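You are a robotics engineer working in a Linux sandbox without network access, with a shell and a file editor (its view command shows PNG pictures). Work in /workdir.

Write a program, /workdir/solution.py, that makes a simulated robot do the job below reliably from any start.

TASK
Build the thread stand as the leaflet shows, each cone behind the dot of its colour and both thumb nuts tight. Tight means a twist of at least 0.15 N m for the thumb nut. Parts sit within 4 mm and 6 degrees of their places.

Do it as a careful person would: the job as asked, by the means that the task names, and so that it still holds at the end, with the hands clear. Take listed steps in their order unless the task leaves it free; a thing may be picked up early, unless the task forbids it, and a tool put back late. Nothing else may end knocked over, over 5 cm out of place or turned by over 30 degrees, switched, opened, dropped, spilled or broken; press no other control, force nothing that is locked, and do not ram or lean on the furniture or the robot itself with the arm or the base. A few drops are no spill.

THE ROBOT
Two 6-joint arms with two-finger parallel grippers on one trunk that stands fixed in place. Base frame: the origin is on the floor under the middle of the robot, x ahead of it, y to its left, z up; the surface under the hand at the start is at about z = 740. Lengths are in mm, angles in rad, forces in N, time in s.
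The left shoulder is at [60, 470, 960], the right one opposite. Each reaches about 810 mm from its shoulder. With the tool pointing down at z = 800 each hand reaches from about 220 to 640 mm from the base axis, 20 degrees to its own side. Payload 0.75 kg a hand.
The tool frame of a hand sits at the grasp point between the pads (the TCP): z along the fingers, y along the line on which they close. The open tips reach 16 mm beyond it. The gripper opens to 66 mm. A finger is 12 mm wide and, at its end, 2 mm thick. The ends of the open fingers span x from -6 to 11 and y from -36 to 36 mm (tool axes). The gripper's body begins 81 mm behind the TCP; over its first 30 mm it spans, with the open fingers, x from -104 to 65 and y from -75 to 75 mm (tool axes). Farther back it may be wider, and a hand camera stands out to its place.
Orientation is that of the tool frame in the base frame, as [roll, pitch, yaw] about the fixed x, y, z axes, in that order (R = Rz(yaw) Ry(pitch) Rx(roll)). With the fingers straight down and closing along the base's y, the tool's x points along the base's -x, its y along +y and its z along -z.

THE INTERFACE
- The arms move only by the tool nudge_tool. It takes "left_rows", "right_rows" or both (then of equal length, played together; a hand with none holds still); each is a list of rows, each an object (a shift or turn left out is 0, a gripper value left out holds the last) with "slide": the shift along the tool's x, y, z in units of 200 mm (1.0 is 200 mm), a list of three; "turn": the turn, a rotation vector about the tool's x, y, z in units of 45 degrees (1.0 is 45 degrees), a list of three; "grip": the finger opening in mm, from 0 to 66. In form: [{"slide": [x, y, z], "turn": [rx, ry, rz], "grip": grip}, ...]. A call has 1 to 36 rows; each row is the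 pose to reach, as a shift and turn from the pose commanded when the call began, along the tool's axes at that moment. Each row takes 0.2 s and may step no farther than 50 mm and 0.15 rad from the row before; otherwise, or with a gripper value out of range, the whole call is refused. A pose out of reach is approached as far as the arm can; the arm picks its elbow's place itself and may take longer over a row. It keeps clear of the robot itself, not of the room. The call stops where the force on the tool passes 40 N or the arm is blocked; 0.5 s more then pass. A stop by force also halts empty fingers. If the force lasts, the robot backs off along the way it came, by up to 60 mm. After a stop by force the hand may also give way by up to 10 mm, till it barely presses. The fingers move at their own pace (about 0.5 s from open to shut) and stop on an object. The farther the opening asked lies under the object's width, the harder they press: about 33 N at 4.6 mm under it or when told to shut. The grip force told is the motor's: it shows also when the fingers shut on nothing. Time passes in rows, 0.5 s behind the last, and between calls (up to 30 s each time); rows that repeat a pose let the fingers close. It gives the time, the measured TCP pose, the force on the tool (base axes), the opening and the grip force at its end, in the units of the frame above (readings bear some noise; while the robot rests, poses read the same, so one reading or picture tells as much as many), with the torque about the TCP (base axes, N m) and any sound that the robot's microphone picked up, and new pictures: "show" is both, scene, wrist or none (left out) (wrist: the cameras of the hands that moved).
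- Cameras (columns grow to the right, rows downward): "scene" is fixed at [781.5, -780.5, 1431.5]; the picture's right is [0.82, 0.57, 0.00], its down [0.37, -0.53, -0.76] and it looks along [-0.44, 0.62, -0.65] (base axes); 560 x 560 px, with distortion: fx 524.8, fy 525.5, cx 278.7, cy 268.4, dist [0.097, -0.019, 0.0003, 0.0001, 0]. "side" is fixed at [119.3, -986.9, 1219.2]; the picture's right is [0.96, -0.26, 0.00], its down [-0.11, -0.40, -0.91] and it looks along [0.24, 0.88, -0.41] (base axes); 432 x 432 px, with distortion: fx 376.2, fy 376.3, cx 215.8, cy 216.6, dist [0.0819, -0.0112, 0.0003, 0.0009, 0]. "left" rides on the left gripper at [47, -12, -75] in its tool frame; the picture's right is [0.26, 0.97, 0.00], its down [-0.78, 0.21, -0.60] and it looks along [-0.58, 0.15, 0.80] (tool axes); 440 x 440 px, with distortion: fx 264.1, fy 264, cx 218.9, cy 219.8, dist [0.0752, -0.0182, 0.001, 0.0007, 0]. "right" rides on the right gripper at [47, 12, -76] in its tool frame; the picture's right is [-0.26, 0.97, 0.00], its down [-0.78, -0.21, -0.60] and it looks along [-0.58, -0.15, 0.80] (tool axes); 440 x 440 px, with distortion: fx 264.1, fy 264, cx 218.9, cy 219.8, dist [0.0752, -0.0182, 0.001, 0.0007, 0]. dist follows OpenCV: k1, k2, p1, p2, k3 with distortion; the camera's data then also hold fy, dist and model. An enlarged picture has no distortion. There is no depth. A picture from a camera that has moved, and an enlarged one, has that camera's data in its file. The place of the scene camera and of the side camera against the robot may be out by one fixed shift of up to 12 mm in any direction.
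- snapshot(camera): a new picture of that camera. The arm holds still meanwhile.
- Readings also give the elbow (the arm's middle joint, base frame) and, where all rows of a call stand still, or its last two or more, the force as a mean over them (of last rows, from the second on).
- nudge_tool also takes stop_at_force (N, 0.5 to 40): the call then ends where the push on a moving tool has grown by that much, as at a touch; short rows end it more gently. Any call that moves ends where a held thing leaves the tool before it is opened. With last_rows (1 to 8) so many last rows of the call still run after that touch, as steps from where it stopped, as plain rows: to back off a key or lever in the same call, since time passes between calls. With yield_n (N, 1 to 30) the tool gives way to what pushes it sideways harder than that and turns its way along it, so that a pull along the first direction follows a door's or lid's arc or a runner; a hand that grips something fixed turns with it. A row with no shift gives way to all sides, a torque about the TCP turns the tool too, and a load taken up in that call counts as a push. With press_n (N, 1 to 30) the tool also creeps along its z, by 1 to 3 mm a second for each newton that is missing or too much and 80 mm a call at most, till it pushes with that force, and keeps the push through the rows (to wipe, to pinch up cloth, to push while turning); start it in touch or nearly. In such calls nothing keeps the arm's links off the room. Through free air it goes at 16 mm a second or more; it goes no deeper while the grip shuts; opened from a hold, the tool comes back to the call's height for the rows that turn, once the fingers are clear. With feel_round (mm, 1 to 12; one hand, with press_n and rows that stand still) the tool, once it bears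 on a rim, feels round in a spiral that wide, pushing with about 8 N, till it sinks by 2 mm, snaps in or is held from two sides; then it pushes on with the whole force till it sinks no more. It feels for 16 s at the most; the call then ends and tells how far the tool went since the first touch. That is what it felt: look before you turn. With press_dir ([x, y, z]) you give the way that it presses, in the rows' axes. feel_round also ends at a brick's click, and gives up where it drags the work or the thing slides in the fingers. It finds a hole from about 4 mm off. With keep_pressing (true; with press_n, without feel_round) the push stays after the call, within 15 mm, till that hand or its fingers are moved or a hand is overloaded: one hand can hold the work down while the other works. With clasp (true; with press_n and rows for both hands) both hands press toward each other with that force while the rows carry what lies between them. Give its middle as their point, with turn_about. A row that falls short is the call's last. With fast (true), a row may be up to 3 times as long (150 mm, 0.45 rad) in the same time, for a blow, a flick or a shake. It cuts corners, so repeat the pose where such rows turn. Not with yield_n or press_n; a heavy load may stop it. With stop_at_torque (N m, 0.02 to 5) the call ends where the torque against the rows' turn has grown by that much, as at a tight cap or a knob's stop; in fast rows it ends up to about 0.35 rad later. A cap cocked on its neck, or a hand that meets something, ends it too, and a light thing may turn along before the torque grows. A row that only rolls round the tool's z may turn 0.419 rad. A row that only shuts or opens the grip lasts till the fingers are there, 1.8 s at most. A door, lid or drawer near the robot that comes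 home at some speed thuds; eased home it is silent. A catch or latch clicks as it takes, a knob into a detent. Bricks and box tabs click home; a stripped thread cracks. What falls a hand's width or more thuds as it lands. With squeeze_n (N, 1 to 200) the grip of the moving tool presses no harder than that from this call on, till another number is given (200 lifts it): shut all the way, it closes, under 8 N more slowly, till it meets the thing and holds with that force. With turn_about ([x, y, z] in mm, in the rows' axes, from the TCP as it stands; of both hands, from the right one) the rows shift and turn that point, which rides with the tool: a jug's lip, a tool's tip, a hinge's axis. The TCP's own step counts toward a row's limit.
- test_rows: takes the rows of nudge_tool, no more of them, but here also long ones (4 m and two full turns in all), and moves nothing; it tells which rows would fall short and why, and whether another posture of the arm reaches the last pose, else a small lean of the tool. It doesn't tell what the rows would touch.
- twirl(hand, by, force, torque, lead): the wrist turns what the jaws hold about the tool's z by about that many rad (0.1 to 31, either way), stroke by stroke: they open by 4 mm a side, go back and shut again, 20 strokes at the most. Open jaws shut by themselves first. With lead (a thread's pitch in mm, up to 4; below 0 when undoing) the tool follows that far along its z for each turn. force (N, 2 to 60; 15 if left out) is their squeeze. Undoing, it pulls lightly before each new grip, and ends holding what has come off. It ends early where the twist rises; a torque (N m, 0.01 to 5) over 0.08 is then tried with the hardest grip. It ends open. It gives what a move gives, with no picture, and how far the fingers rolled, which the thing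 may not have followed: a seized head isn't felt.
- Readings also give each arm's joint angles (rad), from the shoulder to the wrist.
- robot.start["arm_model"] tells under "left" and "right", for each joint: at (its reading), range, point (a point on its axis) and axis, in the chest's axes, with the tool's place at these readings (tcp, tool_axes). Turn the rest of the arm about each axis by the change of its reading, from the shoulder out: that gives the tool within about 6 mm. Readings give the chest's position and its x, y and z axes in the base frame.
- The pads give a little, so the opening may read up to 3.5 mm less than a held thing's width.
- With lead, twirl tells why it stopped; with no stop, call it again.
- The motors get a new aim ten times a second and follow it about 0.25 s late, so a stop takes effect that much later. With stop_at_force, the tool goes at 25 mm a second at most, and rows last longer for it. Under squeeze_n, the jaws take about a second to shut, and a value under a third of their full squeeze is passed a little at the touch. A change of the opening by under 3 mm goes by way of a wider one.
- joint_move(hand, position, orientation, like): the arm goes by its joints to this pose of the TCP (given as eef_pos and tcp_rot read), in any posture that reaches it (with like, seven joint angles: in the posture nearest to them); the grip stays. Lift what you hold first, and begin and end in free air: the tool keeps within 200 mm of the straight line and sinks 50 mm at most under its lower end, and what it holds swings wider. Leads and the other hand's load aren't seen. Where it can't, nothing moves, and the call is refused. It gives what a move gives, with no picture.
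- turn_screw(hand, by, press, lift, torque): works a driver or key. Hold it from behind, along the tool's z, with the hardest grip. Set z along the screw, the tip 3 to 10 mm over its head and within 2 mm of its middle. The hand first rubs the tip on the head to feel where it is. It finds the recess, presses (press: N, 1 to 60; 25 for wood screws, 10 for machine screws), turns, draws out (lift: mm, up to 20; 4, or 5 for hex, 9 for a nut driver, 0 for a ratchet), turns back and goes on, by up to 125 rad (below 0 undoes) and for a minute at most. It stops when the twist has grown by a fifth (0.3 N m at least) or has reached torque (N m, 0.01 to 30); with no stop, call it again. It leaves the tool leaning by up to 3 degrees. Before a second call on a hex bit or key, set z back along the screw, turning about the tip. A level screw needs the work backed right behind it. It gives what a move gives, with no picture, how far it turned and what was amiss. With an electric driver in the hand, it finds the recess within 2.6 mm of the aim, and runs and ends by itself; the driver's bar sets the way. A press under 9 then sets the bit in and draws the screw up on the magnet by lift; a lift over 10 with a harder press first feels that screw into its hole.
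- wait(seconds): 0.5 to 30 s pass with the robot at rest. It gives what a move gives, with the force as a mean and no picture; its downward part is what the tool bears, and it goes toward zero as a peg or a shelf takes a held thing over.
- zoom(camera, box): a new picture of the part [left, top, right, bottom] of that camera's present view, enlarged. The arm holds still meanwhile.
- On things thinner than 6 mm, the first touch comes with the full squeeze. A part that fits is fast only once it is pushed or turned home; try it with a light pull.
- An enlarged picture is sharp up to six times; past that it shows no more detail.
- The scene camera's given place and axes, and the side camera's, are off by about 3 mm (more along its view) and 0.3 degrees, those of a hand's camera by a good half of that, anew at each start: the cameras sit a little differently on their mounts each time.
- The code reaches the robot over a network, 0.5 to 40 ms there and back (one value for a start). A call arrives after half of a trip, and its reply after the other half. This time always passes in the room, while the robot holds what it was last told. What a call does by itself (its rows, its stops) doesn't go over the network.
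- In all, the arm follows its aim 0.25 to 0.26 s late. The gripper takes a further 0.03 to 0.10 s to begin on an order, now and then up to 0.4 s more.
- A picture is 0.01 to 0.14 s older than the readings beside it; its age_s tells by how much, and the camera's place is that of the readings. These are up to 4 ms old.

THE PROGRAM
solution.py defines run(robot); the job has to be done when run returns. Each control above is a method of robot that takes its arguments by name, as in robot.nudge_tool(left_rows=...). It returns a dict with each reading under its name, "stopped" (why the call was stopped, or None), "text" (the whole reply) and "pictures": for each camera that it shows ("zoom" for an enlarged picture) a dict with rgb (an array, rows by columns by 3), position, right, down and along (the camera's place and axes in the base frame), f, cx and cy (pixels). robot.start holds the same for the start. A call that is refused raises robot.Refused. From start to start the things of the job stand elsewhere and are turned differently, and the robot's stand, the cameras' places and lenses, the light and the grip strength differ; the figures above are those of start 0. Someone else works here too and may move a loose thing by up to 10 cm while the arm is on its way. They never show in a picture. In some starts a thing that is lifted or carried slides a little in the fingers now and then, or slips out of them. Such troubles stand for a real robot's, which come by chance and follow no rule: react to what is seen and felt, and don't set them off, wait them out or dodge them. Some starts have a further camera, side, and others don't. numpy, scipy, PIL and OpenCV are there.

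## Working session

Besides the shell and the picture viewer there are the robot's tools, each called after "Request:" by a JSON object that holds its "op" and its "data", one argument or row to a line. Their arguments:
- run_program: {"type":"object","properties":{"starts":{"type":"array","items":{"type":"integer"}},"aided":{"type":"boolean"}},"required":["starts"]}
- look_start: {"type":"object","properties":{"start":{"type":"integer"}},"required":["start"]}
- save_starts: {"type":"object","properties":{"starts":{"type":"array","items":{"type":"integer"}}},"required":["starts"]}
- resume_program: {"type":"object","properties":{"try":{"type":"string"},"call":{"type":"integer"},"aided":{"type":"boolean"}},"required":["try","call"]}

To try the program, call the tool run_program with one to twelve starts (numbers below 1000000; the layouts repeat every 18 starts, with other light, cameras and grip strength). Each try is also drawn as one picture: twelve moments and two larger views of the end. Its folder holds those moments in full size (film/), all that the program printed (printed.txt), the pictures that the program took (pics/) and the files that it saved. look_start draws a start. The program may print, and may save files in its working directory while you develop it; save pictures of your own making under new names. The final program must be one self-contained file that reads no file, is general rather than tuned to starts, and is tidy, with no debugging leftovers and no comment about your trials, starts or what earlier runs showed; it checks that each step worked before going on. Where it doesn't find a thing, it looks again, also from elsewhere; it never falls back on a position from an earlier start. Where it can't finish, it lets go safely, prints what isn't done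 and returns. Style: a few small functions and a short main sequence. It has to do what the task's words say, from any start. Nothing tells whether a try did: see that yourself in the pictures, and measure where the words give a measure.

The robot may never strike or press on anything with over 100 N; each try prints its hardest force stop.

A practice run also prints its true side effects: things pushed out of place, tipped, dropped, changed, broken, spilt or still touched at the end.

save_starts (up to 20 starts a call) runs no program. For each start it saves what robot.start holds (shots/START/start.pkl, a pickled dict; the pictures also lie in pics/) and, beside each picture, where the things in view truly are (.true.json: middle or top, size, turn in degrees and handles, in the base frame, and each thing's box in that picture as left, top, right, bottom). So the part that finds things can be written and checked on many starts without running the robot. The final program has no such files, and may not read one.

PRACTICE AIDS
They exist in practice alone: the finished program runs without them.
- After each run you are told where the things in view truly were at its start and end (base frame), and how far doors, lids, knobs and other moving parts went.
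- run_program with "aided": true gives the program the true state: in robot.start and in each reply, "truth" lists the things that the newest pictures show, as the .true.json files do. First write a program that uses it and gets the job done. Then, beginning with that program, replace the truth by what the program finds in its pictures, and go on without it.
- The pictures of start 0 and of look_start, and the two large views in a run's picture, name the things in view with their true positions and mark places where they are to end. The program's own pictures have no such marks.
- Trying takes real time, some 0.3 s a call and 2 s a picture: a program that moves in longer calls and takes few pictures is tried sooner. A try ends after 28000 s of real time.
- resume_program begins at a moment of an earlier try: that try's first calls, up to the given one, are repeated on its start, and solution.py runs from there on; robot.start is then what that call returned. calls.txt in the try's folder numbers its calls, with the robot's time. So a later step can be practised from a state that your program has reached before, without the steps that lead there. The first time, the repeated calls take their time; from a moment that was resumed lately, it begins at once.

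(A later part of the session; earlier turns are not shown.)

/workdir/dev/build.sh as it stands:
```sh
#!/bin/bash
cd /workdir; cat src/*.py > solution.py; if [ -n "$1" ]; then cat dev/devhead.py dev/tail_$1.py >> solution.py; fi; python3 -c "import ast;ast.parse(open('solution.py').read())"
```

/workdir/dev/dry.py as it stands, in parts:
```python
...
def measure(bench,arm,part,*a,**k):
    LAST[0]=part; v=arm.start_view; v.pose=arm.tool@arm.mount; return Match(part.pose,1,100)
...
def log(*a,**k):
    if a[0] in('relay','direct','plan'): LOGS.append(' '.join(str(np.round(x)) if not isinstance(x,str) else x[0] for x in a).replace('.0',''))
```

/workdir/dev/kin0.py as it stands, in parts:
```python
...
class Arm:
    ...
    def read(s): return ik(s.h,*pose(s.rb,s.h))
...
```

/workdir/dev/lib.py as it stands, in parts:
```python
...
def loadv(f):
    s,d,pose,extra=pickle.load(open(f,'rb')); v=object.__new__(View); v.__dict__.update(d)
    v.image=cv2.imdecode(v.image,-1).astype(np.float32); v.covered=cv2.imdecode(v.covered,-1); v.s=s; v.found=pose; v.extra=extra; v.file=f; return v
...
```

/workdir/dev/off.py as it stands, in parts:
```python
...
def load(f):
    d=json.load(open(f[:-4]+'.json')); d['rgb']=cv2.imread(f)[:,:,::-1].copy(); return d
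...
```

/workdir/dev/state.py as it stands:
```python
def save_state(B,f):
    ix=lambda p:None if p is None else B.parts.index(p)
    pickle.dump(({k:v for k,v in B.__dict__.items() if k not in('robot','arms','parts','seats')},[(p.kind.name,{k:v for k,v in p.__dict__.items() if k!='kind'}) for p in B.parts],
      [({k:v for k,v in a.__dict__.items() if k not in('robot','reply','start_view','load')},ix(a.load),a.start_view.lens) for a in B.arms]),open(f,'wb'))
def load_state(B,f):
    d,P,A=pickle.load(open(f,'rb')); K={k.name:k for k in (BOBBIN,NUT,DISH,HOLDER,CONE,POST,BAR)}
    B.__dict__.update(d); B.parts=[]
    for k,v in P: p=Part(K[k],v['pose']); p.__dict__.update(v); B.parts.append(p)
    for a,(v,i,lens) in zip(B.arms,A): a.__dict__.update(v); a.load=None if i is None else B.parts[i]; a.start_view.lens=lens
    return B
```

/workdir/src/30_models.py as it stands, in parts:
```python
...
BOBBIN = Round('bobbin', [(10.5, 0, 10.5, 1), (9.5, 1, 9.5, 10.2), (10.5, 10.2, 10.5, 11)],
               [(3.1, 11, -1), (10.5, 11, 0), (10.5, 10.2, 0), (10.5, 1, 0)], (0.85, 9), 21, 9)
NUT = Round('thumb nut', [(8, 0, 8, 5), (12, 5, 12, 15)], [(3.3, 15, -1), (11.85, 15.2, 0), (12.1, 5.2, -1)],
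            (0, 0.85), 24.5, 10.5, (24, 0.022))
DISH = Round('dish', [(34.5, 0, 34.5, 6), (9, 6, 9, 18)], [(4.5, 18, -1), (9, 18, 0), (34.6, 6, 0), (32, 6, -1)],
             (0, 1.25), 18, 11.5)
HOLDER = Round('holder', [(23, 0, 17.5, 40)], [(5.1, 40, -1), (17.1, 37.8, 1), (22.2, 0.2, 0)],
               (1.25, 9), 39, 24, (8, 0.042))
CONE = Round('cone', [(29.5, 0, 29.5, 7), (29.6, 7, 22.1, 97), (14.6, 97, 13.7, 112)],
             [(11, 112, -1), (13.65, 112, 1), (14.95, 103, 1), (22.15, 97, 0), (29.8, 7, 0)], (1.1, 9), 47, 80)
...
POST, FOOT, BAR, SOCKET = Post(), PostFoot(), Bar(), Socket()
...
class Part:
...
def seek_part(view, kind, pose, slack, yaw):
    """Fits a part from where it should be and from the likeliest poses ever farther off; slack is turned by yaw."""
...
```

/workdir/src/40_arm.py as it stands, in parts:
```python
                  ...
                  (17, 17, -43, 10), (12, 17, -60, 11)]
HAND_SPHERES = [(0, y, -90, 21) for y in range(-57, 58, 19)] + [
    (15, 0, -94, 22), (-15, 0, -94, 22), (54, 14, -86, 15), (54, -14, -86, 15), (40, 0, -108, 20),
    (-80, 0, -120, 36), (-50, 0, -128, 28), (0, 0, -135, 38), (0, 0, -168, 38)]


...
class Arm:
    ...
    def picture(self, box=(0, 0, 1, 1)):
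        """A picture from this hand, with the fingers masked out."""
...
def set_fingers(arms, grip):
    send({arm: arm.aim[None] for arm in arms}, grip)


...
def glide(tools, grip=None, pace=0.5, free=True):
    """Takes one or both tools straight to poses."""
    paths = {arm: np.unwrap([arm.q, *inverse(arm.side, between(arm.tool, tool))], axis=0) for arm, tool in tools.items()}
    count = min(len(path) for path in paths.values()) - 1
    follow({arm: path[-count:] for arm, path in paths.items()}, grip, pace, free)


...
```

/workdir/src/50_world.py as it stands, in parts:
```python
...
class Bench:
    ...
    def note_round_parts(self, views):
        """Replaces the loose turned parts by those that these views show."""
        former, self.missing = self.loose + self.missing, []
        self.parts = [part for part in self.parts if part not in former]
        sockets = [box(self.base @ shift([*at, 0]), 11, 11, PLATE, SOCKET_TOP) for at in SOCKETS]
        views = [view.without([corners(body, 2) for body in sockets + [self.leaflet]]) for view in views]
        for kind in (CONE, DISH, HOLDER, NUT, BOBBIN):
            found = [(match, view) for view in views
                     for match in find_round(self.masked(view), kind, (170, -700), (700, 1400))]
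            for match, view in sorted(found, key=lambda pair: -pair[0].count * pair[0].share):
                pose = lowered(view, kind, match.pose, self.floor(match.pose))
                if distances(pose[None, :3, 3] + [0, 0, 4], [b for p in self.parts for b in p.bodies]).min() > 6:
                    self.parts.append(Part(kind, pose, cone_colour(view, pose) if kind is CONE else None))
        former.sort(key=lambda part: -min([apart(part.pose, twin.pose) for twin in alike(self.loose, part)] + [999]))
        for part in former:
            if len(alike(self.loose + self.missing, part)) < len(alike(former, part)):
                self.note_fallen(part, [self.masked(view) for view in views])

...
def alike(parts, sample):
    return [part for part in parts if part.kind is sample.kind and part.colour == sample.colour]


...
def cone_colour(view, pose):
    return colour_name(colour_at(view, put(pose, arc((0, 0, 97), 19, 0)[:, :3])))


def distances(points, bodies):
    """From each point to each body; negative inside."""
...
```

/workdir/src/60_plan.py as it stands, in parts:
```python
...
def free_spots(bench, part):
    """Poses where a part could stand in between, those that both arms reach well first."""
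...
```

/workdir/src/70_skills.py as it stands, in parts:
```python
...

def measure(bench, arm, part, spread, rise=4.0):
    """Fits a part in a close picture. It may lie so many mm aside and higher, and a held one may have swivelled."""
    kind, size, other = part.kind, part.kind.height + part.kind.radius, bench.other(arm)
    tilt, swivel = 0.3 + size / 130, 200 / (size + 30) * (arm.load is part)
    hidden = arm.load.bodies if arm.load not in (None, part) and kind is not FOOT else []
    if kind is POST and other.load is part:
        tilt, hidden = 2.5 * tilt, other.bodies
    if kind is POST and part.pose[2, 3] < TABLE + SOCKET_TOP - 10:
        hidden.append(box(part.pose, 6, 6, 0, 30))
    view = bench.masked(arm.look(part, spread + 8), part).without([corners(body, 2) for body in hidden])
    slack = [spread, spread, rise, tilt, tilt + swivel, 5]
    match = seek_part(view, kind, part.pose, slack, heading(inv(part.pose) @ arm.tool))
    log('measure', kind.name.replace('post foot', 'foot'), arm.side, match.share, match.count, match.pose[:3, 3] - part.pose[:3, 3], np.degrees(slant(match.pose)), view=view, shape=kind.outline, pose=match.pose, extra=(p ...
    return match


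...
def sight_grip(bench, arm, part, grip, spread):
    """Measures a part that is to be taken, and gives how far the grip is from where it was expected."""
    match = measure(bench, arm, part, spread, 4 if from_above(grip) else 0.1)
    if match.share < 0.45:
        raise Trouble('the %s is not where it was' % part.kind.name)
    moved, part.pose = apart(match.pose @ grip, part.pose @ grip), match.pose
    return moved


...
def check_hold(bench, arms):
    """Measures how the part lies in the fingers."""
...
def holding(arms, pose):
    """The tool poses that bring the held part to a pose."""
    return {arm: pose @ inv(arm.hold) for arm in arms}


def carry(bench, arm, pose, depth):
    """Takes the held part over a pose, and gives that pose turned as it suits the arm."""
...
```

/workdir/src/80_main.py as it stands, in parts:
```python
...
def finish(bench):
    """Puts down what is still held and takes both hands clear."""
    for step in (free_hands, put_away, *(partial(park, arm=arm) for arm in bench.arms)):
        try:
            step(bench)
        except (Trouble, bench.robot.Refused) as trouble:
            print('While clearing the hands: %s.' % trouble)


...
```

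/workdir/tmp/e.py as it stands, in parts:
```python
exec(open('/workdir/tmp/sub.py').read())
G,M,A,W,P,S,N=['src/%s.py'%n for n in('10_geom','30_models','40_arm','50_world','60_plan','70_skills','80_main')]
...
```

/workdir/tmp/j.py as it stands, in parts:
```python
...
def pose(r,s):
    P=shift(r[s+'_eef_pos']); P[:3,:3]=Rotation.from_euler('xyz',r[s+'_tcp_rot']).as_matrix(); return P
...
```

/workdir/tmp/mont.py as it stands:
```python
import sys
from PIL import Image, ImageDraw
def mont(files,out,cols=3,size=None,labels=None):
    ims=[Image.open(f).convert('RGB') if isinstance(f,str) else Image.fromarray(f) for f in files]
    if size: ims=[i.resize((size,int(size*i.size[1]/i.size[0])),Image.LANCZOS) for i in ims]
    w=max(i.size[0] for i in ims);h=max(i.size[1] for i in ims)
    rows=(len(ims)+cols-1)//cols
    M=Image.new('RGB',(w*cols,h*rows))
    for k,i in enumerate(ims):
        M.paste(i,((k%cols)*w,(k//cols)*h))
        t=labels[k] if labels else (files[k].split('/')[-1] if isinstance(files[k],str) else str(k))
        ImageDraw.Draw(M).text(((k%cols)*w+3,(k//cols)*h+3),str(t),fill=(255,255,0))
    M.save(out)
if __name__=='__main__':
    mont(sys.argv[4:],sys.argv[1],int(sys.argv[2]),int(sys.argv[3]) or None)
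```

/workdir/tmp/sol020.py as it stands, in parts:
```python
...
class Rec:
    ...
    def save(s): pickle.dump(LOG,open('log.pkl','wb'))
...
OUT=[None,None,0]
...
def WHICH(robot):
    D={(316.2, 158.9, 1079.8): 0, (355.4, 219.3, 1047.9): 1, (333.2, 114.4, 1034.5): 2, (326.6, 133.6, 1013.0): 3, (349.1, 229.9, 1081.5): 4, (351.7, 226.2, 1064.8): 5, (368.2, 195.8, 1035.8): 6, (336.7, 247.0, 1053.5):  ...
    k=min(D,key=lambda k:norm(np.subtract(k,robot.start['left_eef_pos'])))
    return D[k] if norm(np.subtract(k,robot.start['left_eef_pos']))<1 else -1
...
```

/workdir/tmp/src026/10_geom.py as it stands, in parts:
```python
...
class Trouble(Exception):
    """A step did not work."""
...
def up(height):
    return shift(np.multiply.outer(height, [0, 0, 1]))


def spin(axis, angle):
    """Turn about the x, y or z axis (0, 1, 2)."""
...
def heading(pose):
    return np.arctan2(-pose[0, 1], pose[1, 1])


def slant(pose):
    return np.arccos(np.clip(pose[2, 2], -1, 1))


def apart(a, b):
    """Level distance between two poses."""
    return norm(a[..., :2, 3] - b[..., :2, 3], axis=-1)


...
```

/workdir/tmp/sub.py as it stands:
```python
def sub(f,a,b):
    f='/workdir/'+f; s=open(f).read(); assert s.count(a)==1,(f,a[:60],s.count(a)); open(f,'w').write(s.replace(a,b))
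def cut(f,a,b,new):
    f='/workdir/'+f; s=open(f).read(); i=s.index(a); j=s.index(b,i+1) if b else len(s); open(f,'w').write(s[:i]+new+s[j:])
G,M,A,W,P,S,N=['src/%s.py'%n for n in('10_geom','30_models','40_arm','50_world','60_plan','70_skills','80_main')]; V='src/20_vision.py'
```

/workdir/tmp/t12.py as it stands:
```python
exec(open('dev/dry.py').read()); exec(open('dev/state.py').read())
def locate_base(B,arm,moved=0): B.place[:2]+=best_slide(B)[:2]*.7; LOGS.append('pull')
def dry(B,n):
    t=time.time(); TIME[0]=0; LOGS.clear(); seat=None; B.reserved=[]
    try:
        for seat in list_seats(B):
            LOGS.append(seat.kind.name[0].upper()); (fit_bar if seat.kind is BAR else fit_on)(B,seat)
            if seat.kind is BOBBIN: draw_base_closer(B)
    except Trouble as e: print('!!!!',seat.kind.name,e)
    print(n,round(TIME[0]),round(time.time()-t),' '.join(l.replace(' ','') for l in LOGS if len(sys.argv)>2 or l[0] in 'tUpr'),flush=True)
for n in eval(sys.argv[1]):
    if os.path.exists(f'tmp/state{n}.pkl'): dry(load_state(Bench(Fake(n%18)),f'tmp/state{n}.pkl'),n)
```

```bash
cd /workdir && cat > tmp/t45.py <<'E'
exec(open('dev/lib.py').read())
K={'thumb':NUT,'bobbin':BOBBIN,'dish':DISH,'holder':HOLDER,'cone':CONE}
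for R in sorted(glob.glob('runs/'+sys.argv[1])):
    s=R[9:]
    for f in sorted(glob.glob(R+'/v*.pkl')):
        h=pickle.load(open(f,'rb'))
        if not h[0].startswith('measure') or h[0].split()[1] not in K or h[3][4] not in (12,5): continue
        v=loadv(f); start,tool,base,held,spread,rise=v.extra; k=K[v.s.split()[1]]
        if start[2,3]>800: continue
        tilt=0.3+(k.height+k.radius)/130
        a,b=(seek_part(v,k,start,[spread,spread,4,t,t,5],heading(inv(start)@tool)) for t in (tilt,6))
        if k is NUT or np.degrees(slant(b.pose))>3 or b.count>1.1*a.count:
            s+=' %s%s:%.0f>%.0f(%.0f)'%(k.name[0],f[-8:-4].lstrip('0'),100*a.share,100*b.share,np.degrees(slant(b.pose)))
    print(s,flush=True)
E
python3 tmp/t45.py '025*' > tmp/o1.txt & python3 tmp/t45.py '02[67]*' > tmp/o2.txt; wait; cat tmp/o1.txt tmp/o2.txt
```

```text
start23 d145:91>51(9) c565:69>85(0) t752:73>77(2) t769:83>83(2) t862:74>84(4)
start25 c521:69>83(0) t667:74>73(1) t683:75>79(10) t772:72>76(2)
start28 t704:78>80(2) t725:77>80(7)
start32 b125:91>81(8) t673:81>81(2) t692:87>85(2) t793:79>80(2)
start34 t835:80>66(5) t850:88>86(2) t934:80>81(2)
start35 b128:82>91(1) t690:70>68(6) t710:76>79(2) t806:70>74(2)
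start36 t874:78>77(1) t889:83>83(2) t981:80>78(2)
start38 b106:89>91(3) c458:78>89(1) c519:70>80(1) t788:80>63(13) t804:86>85(2) t900:74>72(1)
start39 t655:83>84(4) t672:84>85(2) t772:81>79(2)
start40 t602:75>76(2) t623:79>77(2) t718:77>78(1)
start42 c575:67>89(0)
start44 t242:83>84(2) t258:58>73(9) t272:74>69(2) t287:66>64(5) t374:70>67(5) t389:71>68(5) t405:69>74(2) t419:72>69(6) t502:77>77(2) t518:68>67(6) t536:77>62(6) t551:64>65(3) t637:70>69(5) t652:67>64(5) t666:72>72(2) t684:70>69(2) t766:69>62(1) t786:72>69(5) t801:71>67(6) t816:71>69(2)
start45 b108:100>89(7) b182:90>83(8) t753:76>76(1) t756:74>52(11) t948:81>82(2) t950:74>71(2)
start47 h306:23>37(29) c544:68>77(0) t693:76>76(1) t695:68>70(1) t711:81>82(2) t713:74>73(5) t801:81>80(2) t803:79>78(2)
start48 d157:17>12(5)
start49 d231:8>15(28) c557:66>75(0)
start51
start54
start55 c482:76>86(1) t711:71>72(2) t713:66>69(3) t730:85>83(2) t732:78>79(2) t818:85>85(2) t822:78>78(2) t929:76>77(1) t931:64>63(1)
start59 d142:35>47(20) c572:70>84(0) t713:77>74(2) t715:66>67(2) t730:86>86(2) t733:77>76(2) t829:79>79(1) t832:74>75(1)
start60 d295:10>10(34) c582:79>89(0) t736:74>78(2) t739:68>72(2) t828:83>83(2) t831:78>77(2) t931:82>77(2) t933:69>71(0)
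start62 c437:23>25(50)
start64 c501:79>88(0) c503:70>81(0) t644:70>62(12) t646:67>69(1) t662:66>68(1) t664:63>64(1) t757:76>73(1) t759:67>71(0)
start70 d255:2>3(8) c560:81>90(0) t718:73>69(6) t721:66>69(2) t741:82>83(2) t744:75>76(2) t916:76>74(3) t918:65>67(1)
start12 t212:69>72(2) t214:63>64(1) t225:43>77(26)
start3 t206:77>75(3)
```

```bash
cd /workdir && cat > tmp/e1.py <<'E'
exec(open('tmp/sub.py').read())
sub(A,"""HAND_SPHERES = [(0, y, -90, 21) for y in range(-57, 58, 19)] + [
    (15, 0, -94, 22), (-15, 0, -94, 22), (54, 14, -86, 15), (54, -14, -86, 15), (40, 0, -108, 20),
    (-80, 0, -120, 36), (-50, 0, -128, 28), (0, 0, -135, 38), (0, 0, -168, 38)]
""","""HAND_SPHERES = [(0, y, -90, 21) for y in range(-57, 58, 19)] + [
    (15, 0, -94, 22), (-15, 0, -94, 22), (54, 14, -86, 15), (54, -14, -86, 15), (40, 0, -108, 20), (-80, 0, -120, 36),
    (-50, 0, -128, 28), (-15, 26, -116, 24), (-15, -26, -116, 24), (0, 0, -135, 38), (0, 0, -168, 38)]
""")
sub(S,'''def measure(bench, arm, part, spread, rise=4.0):
    """Fits a part in a close picture. It may lie so many mm aside and higher, and a held one may have swivelled."""
    kind, size, other = part.kind, part.kind.height + part.kind.radius, bench.other(arm)
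    tilt, swivel = 0.3 + size / 130, 200 / (size + 30) * (arm.load is part)
''','''def measure(bench, arm, part, spread, rise=4.0, askew=0.3):
    """Fits a part in a close picture. It may lie so many mm aside and higher, and a held one may have swivelled."""
    kind, size, other = part.kind, part.kind.height + part.kind.radius, bench.other(arm)
    tilt, swivel = askew + size / 130, 200 / (size + 30) * (arm.load is part)
''')
sub(S,'''    if match.share < 0.45:
        raise Trouble('the %s is not where it was' % part.kind.name)
    moved, part.pose = apart(match.pose @ grip, part.pose @ grip), match.pose
''','''    if match.share < 0.6 and part in bench.loose:
        leaning = measure(bench, arm, part, spread, askew=6)
        match = leaning if leaning.share > 0.62 else match
    if match.share < 0.45:
        raise Trouble('the %s is not where it was' % part.kind.name)
    moved, part.pose = apart(*[match.pose, part.pose] @ grip @ up(-25)), match.pose
''')
sub(W,'''                if distances(pose[None, :3, 3] + [0, 0, 4], [b for p in self.parts for b in p.bodies]).min() > 6:
                    self.parts.append(Part(kind, pose, cone_colour(view, pose) if kind is CONE else None))
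''','''                if distances(pose[None, :3, 3] + [0, 0, 4], [b for p in self.parts for b in p.bodies]).min() > 6:
                    part = Part(kind, pose, cone_colour(view, pose) if kind is CONE else None)
                    self.parts.append(next((old for old in alike(former, part) if norm(old.top - part.top) < 6), part))
''')
sub(N,"for step in (free_hands, put_away, *(partial(park, arm=arm) for arm in bench.arms)):","for step in [free_hands, put_away] * 2 + [partial(park, arm=arm) for arm in bench.arms]:")
E
python3 tmp/e1.py; cat dev/dry.py
```

```text
exec(open('/workdir/dev/lib.py').read())
KINDS={k.name:k for k in (BOBBIN,NUT,DISH,HOLDER,CONE,POST,BAR)}
def drybench(n):
    B=Bench(Fake(n)); B.colours=['blue','red','green','yellow']
    B.place,B.trays,B.fixtures,B.leaflet,P=pickle.load(open(f'/workdir/tmp/bench{n}.pkl','rb')); B.parts=[Part(KINDS[k],p,c) for k,p,c in P]; return B
TIME=[0]; LOGS=[]
def follow(paths,grip=None,pace=2.0,free=True):
    TIME[0]+=.7+.2*((np.max([a.lengths(p) for a,p in paths.items()],0)/pace).astype(int)+1).sum()
    if pace==.6: LOGS.append('tight')
    for a,p in paths.items():
        if a.leeway(p[-1]).min()<-.05 and pace<.6: LOGS.append('UNREACH%s'%np.degrees(p[-1]).round())
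        a.errors=a.errors*0; a.play=a.play*0; a.reading=np.array(p[-1]); a.gap=a.gap if grip is None else grip
LAST=[None]
def set_fingers(arms,grip):
    for a in arms: a.gap=grip or LAST[0].kind.width
def measure(bench,arm,part,*a,**k):
    LAST[0]=part; v=arm.start_view; v.pose=arm.tool@arm.mount; return Match(part.pose,1,100)
Bench.sight_base=lambda *a,**k:True
def log(*a,**k):
    if a[0] in('relay','direct','plan'): LOGS.append(' '.join(str(np.round(x)) if not isinstance(x,str) else x[0] for x in a).replace('.0',''))
```

```bash
cd /workdir && cat > tmp/e2.py <<'E'
exec(open('tmp/sub.py').read())
sub(W,'''                    self.parts.append(next((old for old in alike(former, part) if norm(old.top - part.top) < 6), part))
''','''                    leaning = (old for old in alike(former, part) if slant(old.pose) > 0.2 and norm(old.top - part.top) < 8)
                    self.parts.append(next(leaning, part))
''')
E
python3 tmp/e2.py; cat > dev/tail_d.py <<'E'
main=run
pk=pick; DONE=set(); MODE=[-1]
def pick(bench,part,grips):
    pk(bench,part,grips)
    if MODE[0] not in (3,5) or part.kind in DONE: return
    DONE.add(part.kind); arm=list(grips)[-1]
    if part.kind is CONE or (part.kind is HOLDER and MODE[0]==5):
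        spot=[s for s in free_spots(bench,part) if s[2,3]<750][0]
        pose=carry(bench,arm,spot,10)
        glide(holding([arm],up(25)@pose@spin(2,heading(inv(pose)@arm.tool))@spin(1,0.7)@spin(2,-heading(inv(pose)@arm.tool))))
        set_fingers([arm],66); glide({arm:up(60)@arm.tool}); set_fingers([arm],0); log('DROP',part.kind.name,snap=1); check_hold(bench,[arm])
    if part.kind in (BAR,POST):
        set_fingers([arm],40); set_fingers([arm],0); log('DROP',part.kind.name,snap=1); check_hold(bench,list(grips))
def run(robot):
    rb=OUT[1]=Rec(robot); MODE[0]=WHICH(robot)
    try: main(rb); log('END',snap=1)
    except Exception as e: log('CRASH',repr(e),traceback.extract_tb(e.__traceback__)[-1].lineno,snap=1); print('CRASH',repr(e))
    finally: rb.save()
E
python3 tmp/t12.py 23,25,28,32,34,35,36,38,39,40,42,44 > tmp/o1.txt & python3 tmp/t12.py 45,47,48,49,51,54,55,59,60,62,64,70 > tmp/o2.txt; wait; cat tmp/o1.txt tmp/o2.txt | cut -c1-130
```

```text
23 449 25 pull r[346.0.740.]14 tight r[346.0.740.]13 tight pr105-751907[300.60.900.] tight pr[0157]5 pl[0257]3 tight r[346.0.740.]
25 467 24 r[358.0.740.]24 pull r[394.24.756.]14 r[394.24.756.]15 r[370.-168.746.]15 pr105-751907[300.60.900.] tight pr[0257]3 pl[0
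28 445 24 prd[402.-140.746.] r[370.-168.746.]0 pull r[394.0.756.]14 r[394.0.756.]15 pr105-751907[300.60.900.] tight pr[0257]2 pl[0
32 476 25 r[298.0.740.]23 r[370.-48.756.]16 tight r[262.-264.746.]9 tight r[298.48.740.]0 tight pr105-751907[300.60.900.] tight pr
34 426 23 r[310.0.740.]13 tight pr105-751907[300.60.900.] tight pr[0157]7 pl[-12157]24 tight r[310.0.740.]7 tight tight tight
35 451 22 r[370.0.756.]23 pull r[382.48.756.]14 r[382.48.756.]14 pr105-751907[300.60.900.] tight pr[0257]2 pl[0157]5 r[298.-144.74
36 407 21 tight r[334.-48.756.]15 pr105-751907[300.60.900.] tight pr[20157]33 pl[-12157]21 r[286.0.740.]8 tight tight
38 441 23 tight r[346.24.740.]13 r[346.24.740.]13 pr105-751907[300.60.900.] tight pr[0257]3 pl[0257]3 tight r[346.0.740.]7 tight
39 451 26 r[334.0.740.]23 r[334.0.740.]13 r[334.0.740.]13 tight pr105-751907[300.60.900.] tight pr[0157]9 pl[0257]3 r[334.0.740.]8
40 445 22 r[406.0.756.]15 r[406.0.756.]15 tight pr105-751907[300.60.900.] tight pr[0257]3 pl[0257]3 r[346.0.740.]8 tight tight
42 453 30 r[322.0.740.]23 pull r[334.0.740.]13 r[334.0.740.]13 tight pr105-751907[300.60.900.] tight pr[0157]5 pl[-6157]10 tight r
44 480 26 r[430.-72.756.]20 r[418.-264.746.]10 r[382.72.740.]3 prc[591.283.746.] r[382.144.740.]0 pr105-751907[300.60.900.] tight 
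45 375 16 tight pr105-751907[300.60.900.] tight pr[6157]10 pl[-12157]17
47 407 17 r[346.0.756.]14 tight tight pr105-751907[300.60.900.] tight pr[6157]10 pl[0257]3 r[250.-192.746.]14 tight
48 470 29 tight r[322.0.740.]24 r[322.-24.740.]13 r[322.-24.740.]13 pr105-751907[300.60.900.] tight pr[6157]10 pl[0257]3 tight r[3
49 421 17 r[358.0.756.]16 r[358.0.756.]15 pr105-751907[300.60.900.] tight pr[0257]3 pl[0257]3 r[250.-192.746.]14
51 450 23 r[298.0.740.]23 r[298.0.740.]13 r[298.0.740.]13 pr105-751907[300.60.900.] tight pr[20157]28 pl[0257]4 r[286.-48.740.]8 t
54 410 24 tight r[334.-48.756.]15 pr105-751907[300.60.900.] tight pr[20157]34 pl[-12157]23 r[286.0.740.]8 tight tight
55 459 23 r[322.0.740.]24 r[334.0.740.]13 r[334.0.740.]13 r[370.-216.746.]14 pr105-751907[300.60.900.] tight pr[0157]9 pl[0257]3 r
59 442 25 pull r[346.0.740.]14 r[346.0.740.]14 tight pr105-751907[300.60.900.] tight pr[0157]5 pl[0257]3 tight r[346.0.740.]7 tigh
60 457 29 r[322.0.740.]23 pull r[334.0.740.]13 r[334.0.740.]13 tight pr105-751907[300.60.900.] tight pr[0157]5 pl[-6157]10 tight r
62 475 26 r[430.-72.756.]20 r[466.-264.746.]10 r[382.72.740.]3 prc[590.281.746.] r[382.144.740.]0 pr105-751907[300.60.900.] tight 
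64 467 22 prd[403.-139.746.] r[370.-168.746.]0 pull r[394.0.756.]14 r[394.0.756.]15 pr105-751907[300.60.900.] tight pr[0257]2 pl[0
70 439 26 r[310.0.740.]13 tight r[310.0.740.]0 pr105-751907[300.60.900.] tight pr[0157]7 pl[-12157]22 tight r[310.0.740.]7 tight t
```

```bash
cd /workdir && dev/build.sh d && rm -rf tmp/src028 && cp -r src tmp/src028; df -h /workdir | tail -1
```

```text
/dev/vda        252G  8.0G   74G  10% /
```

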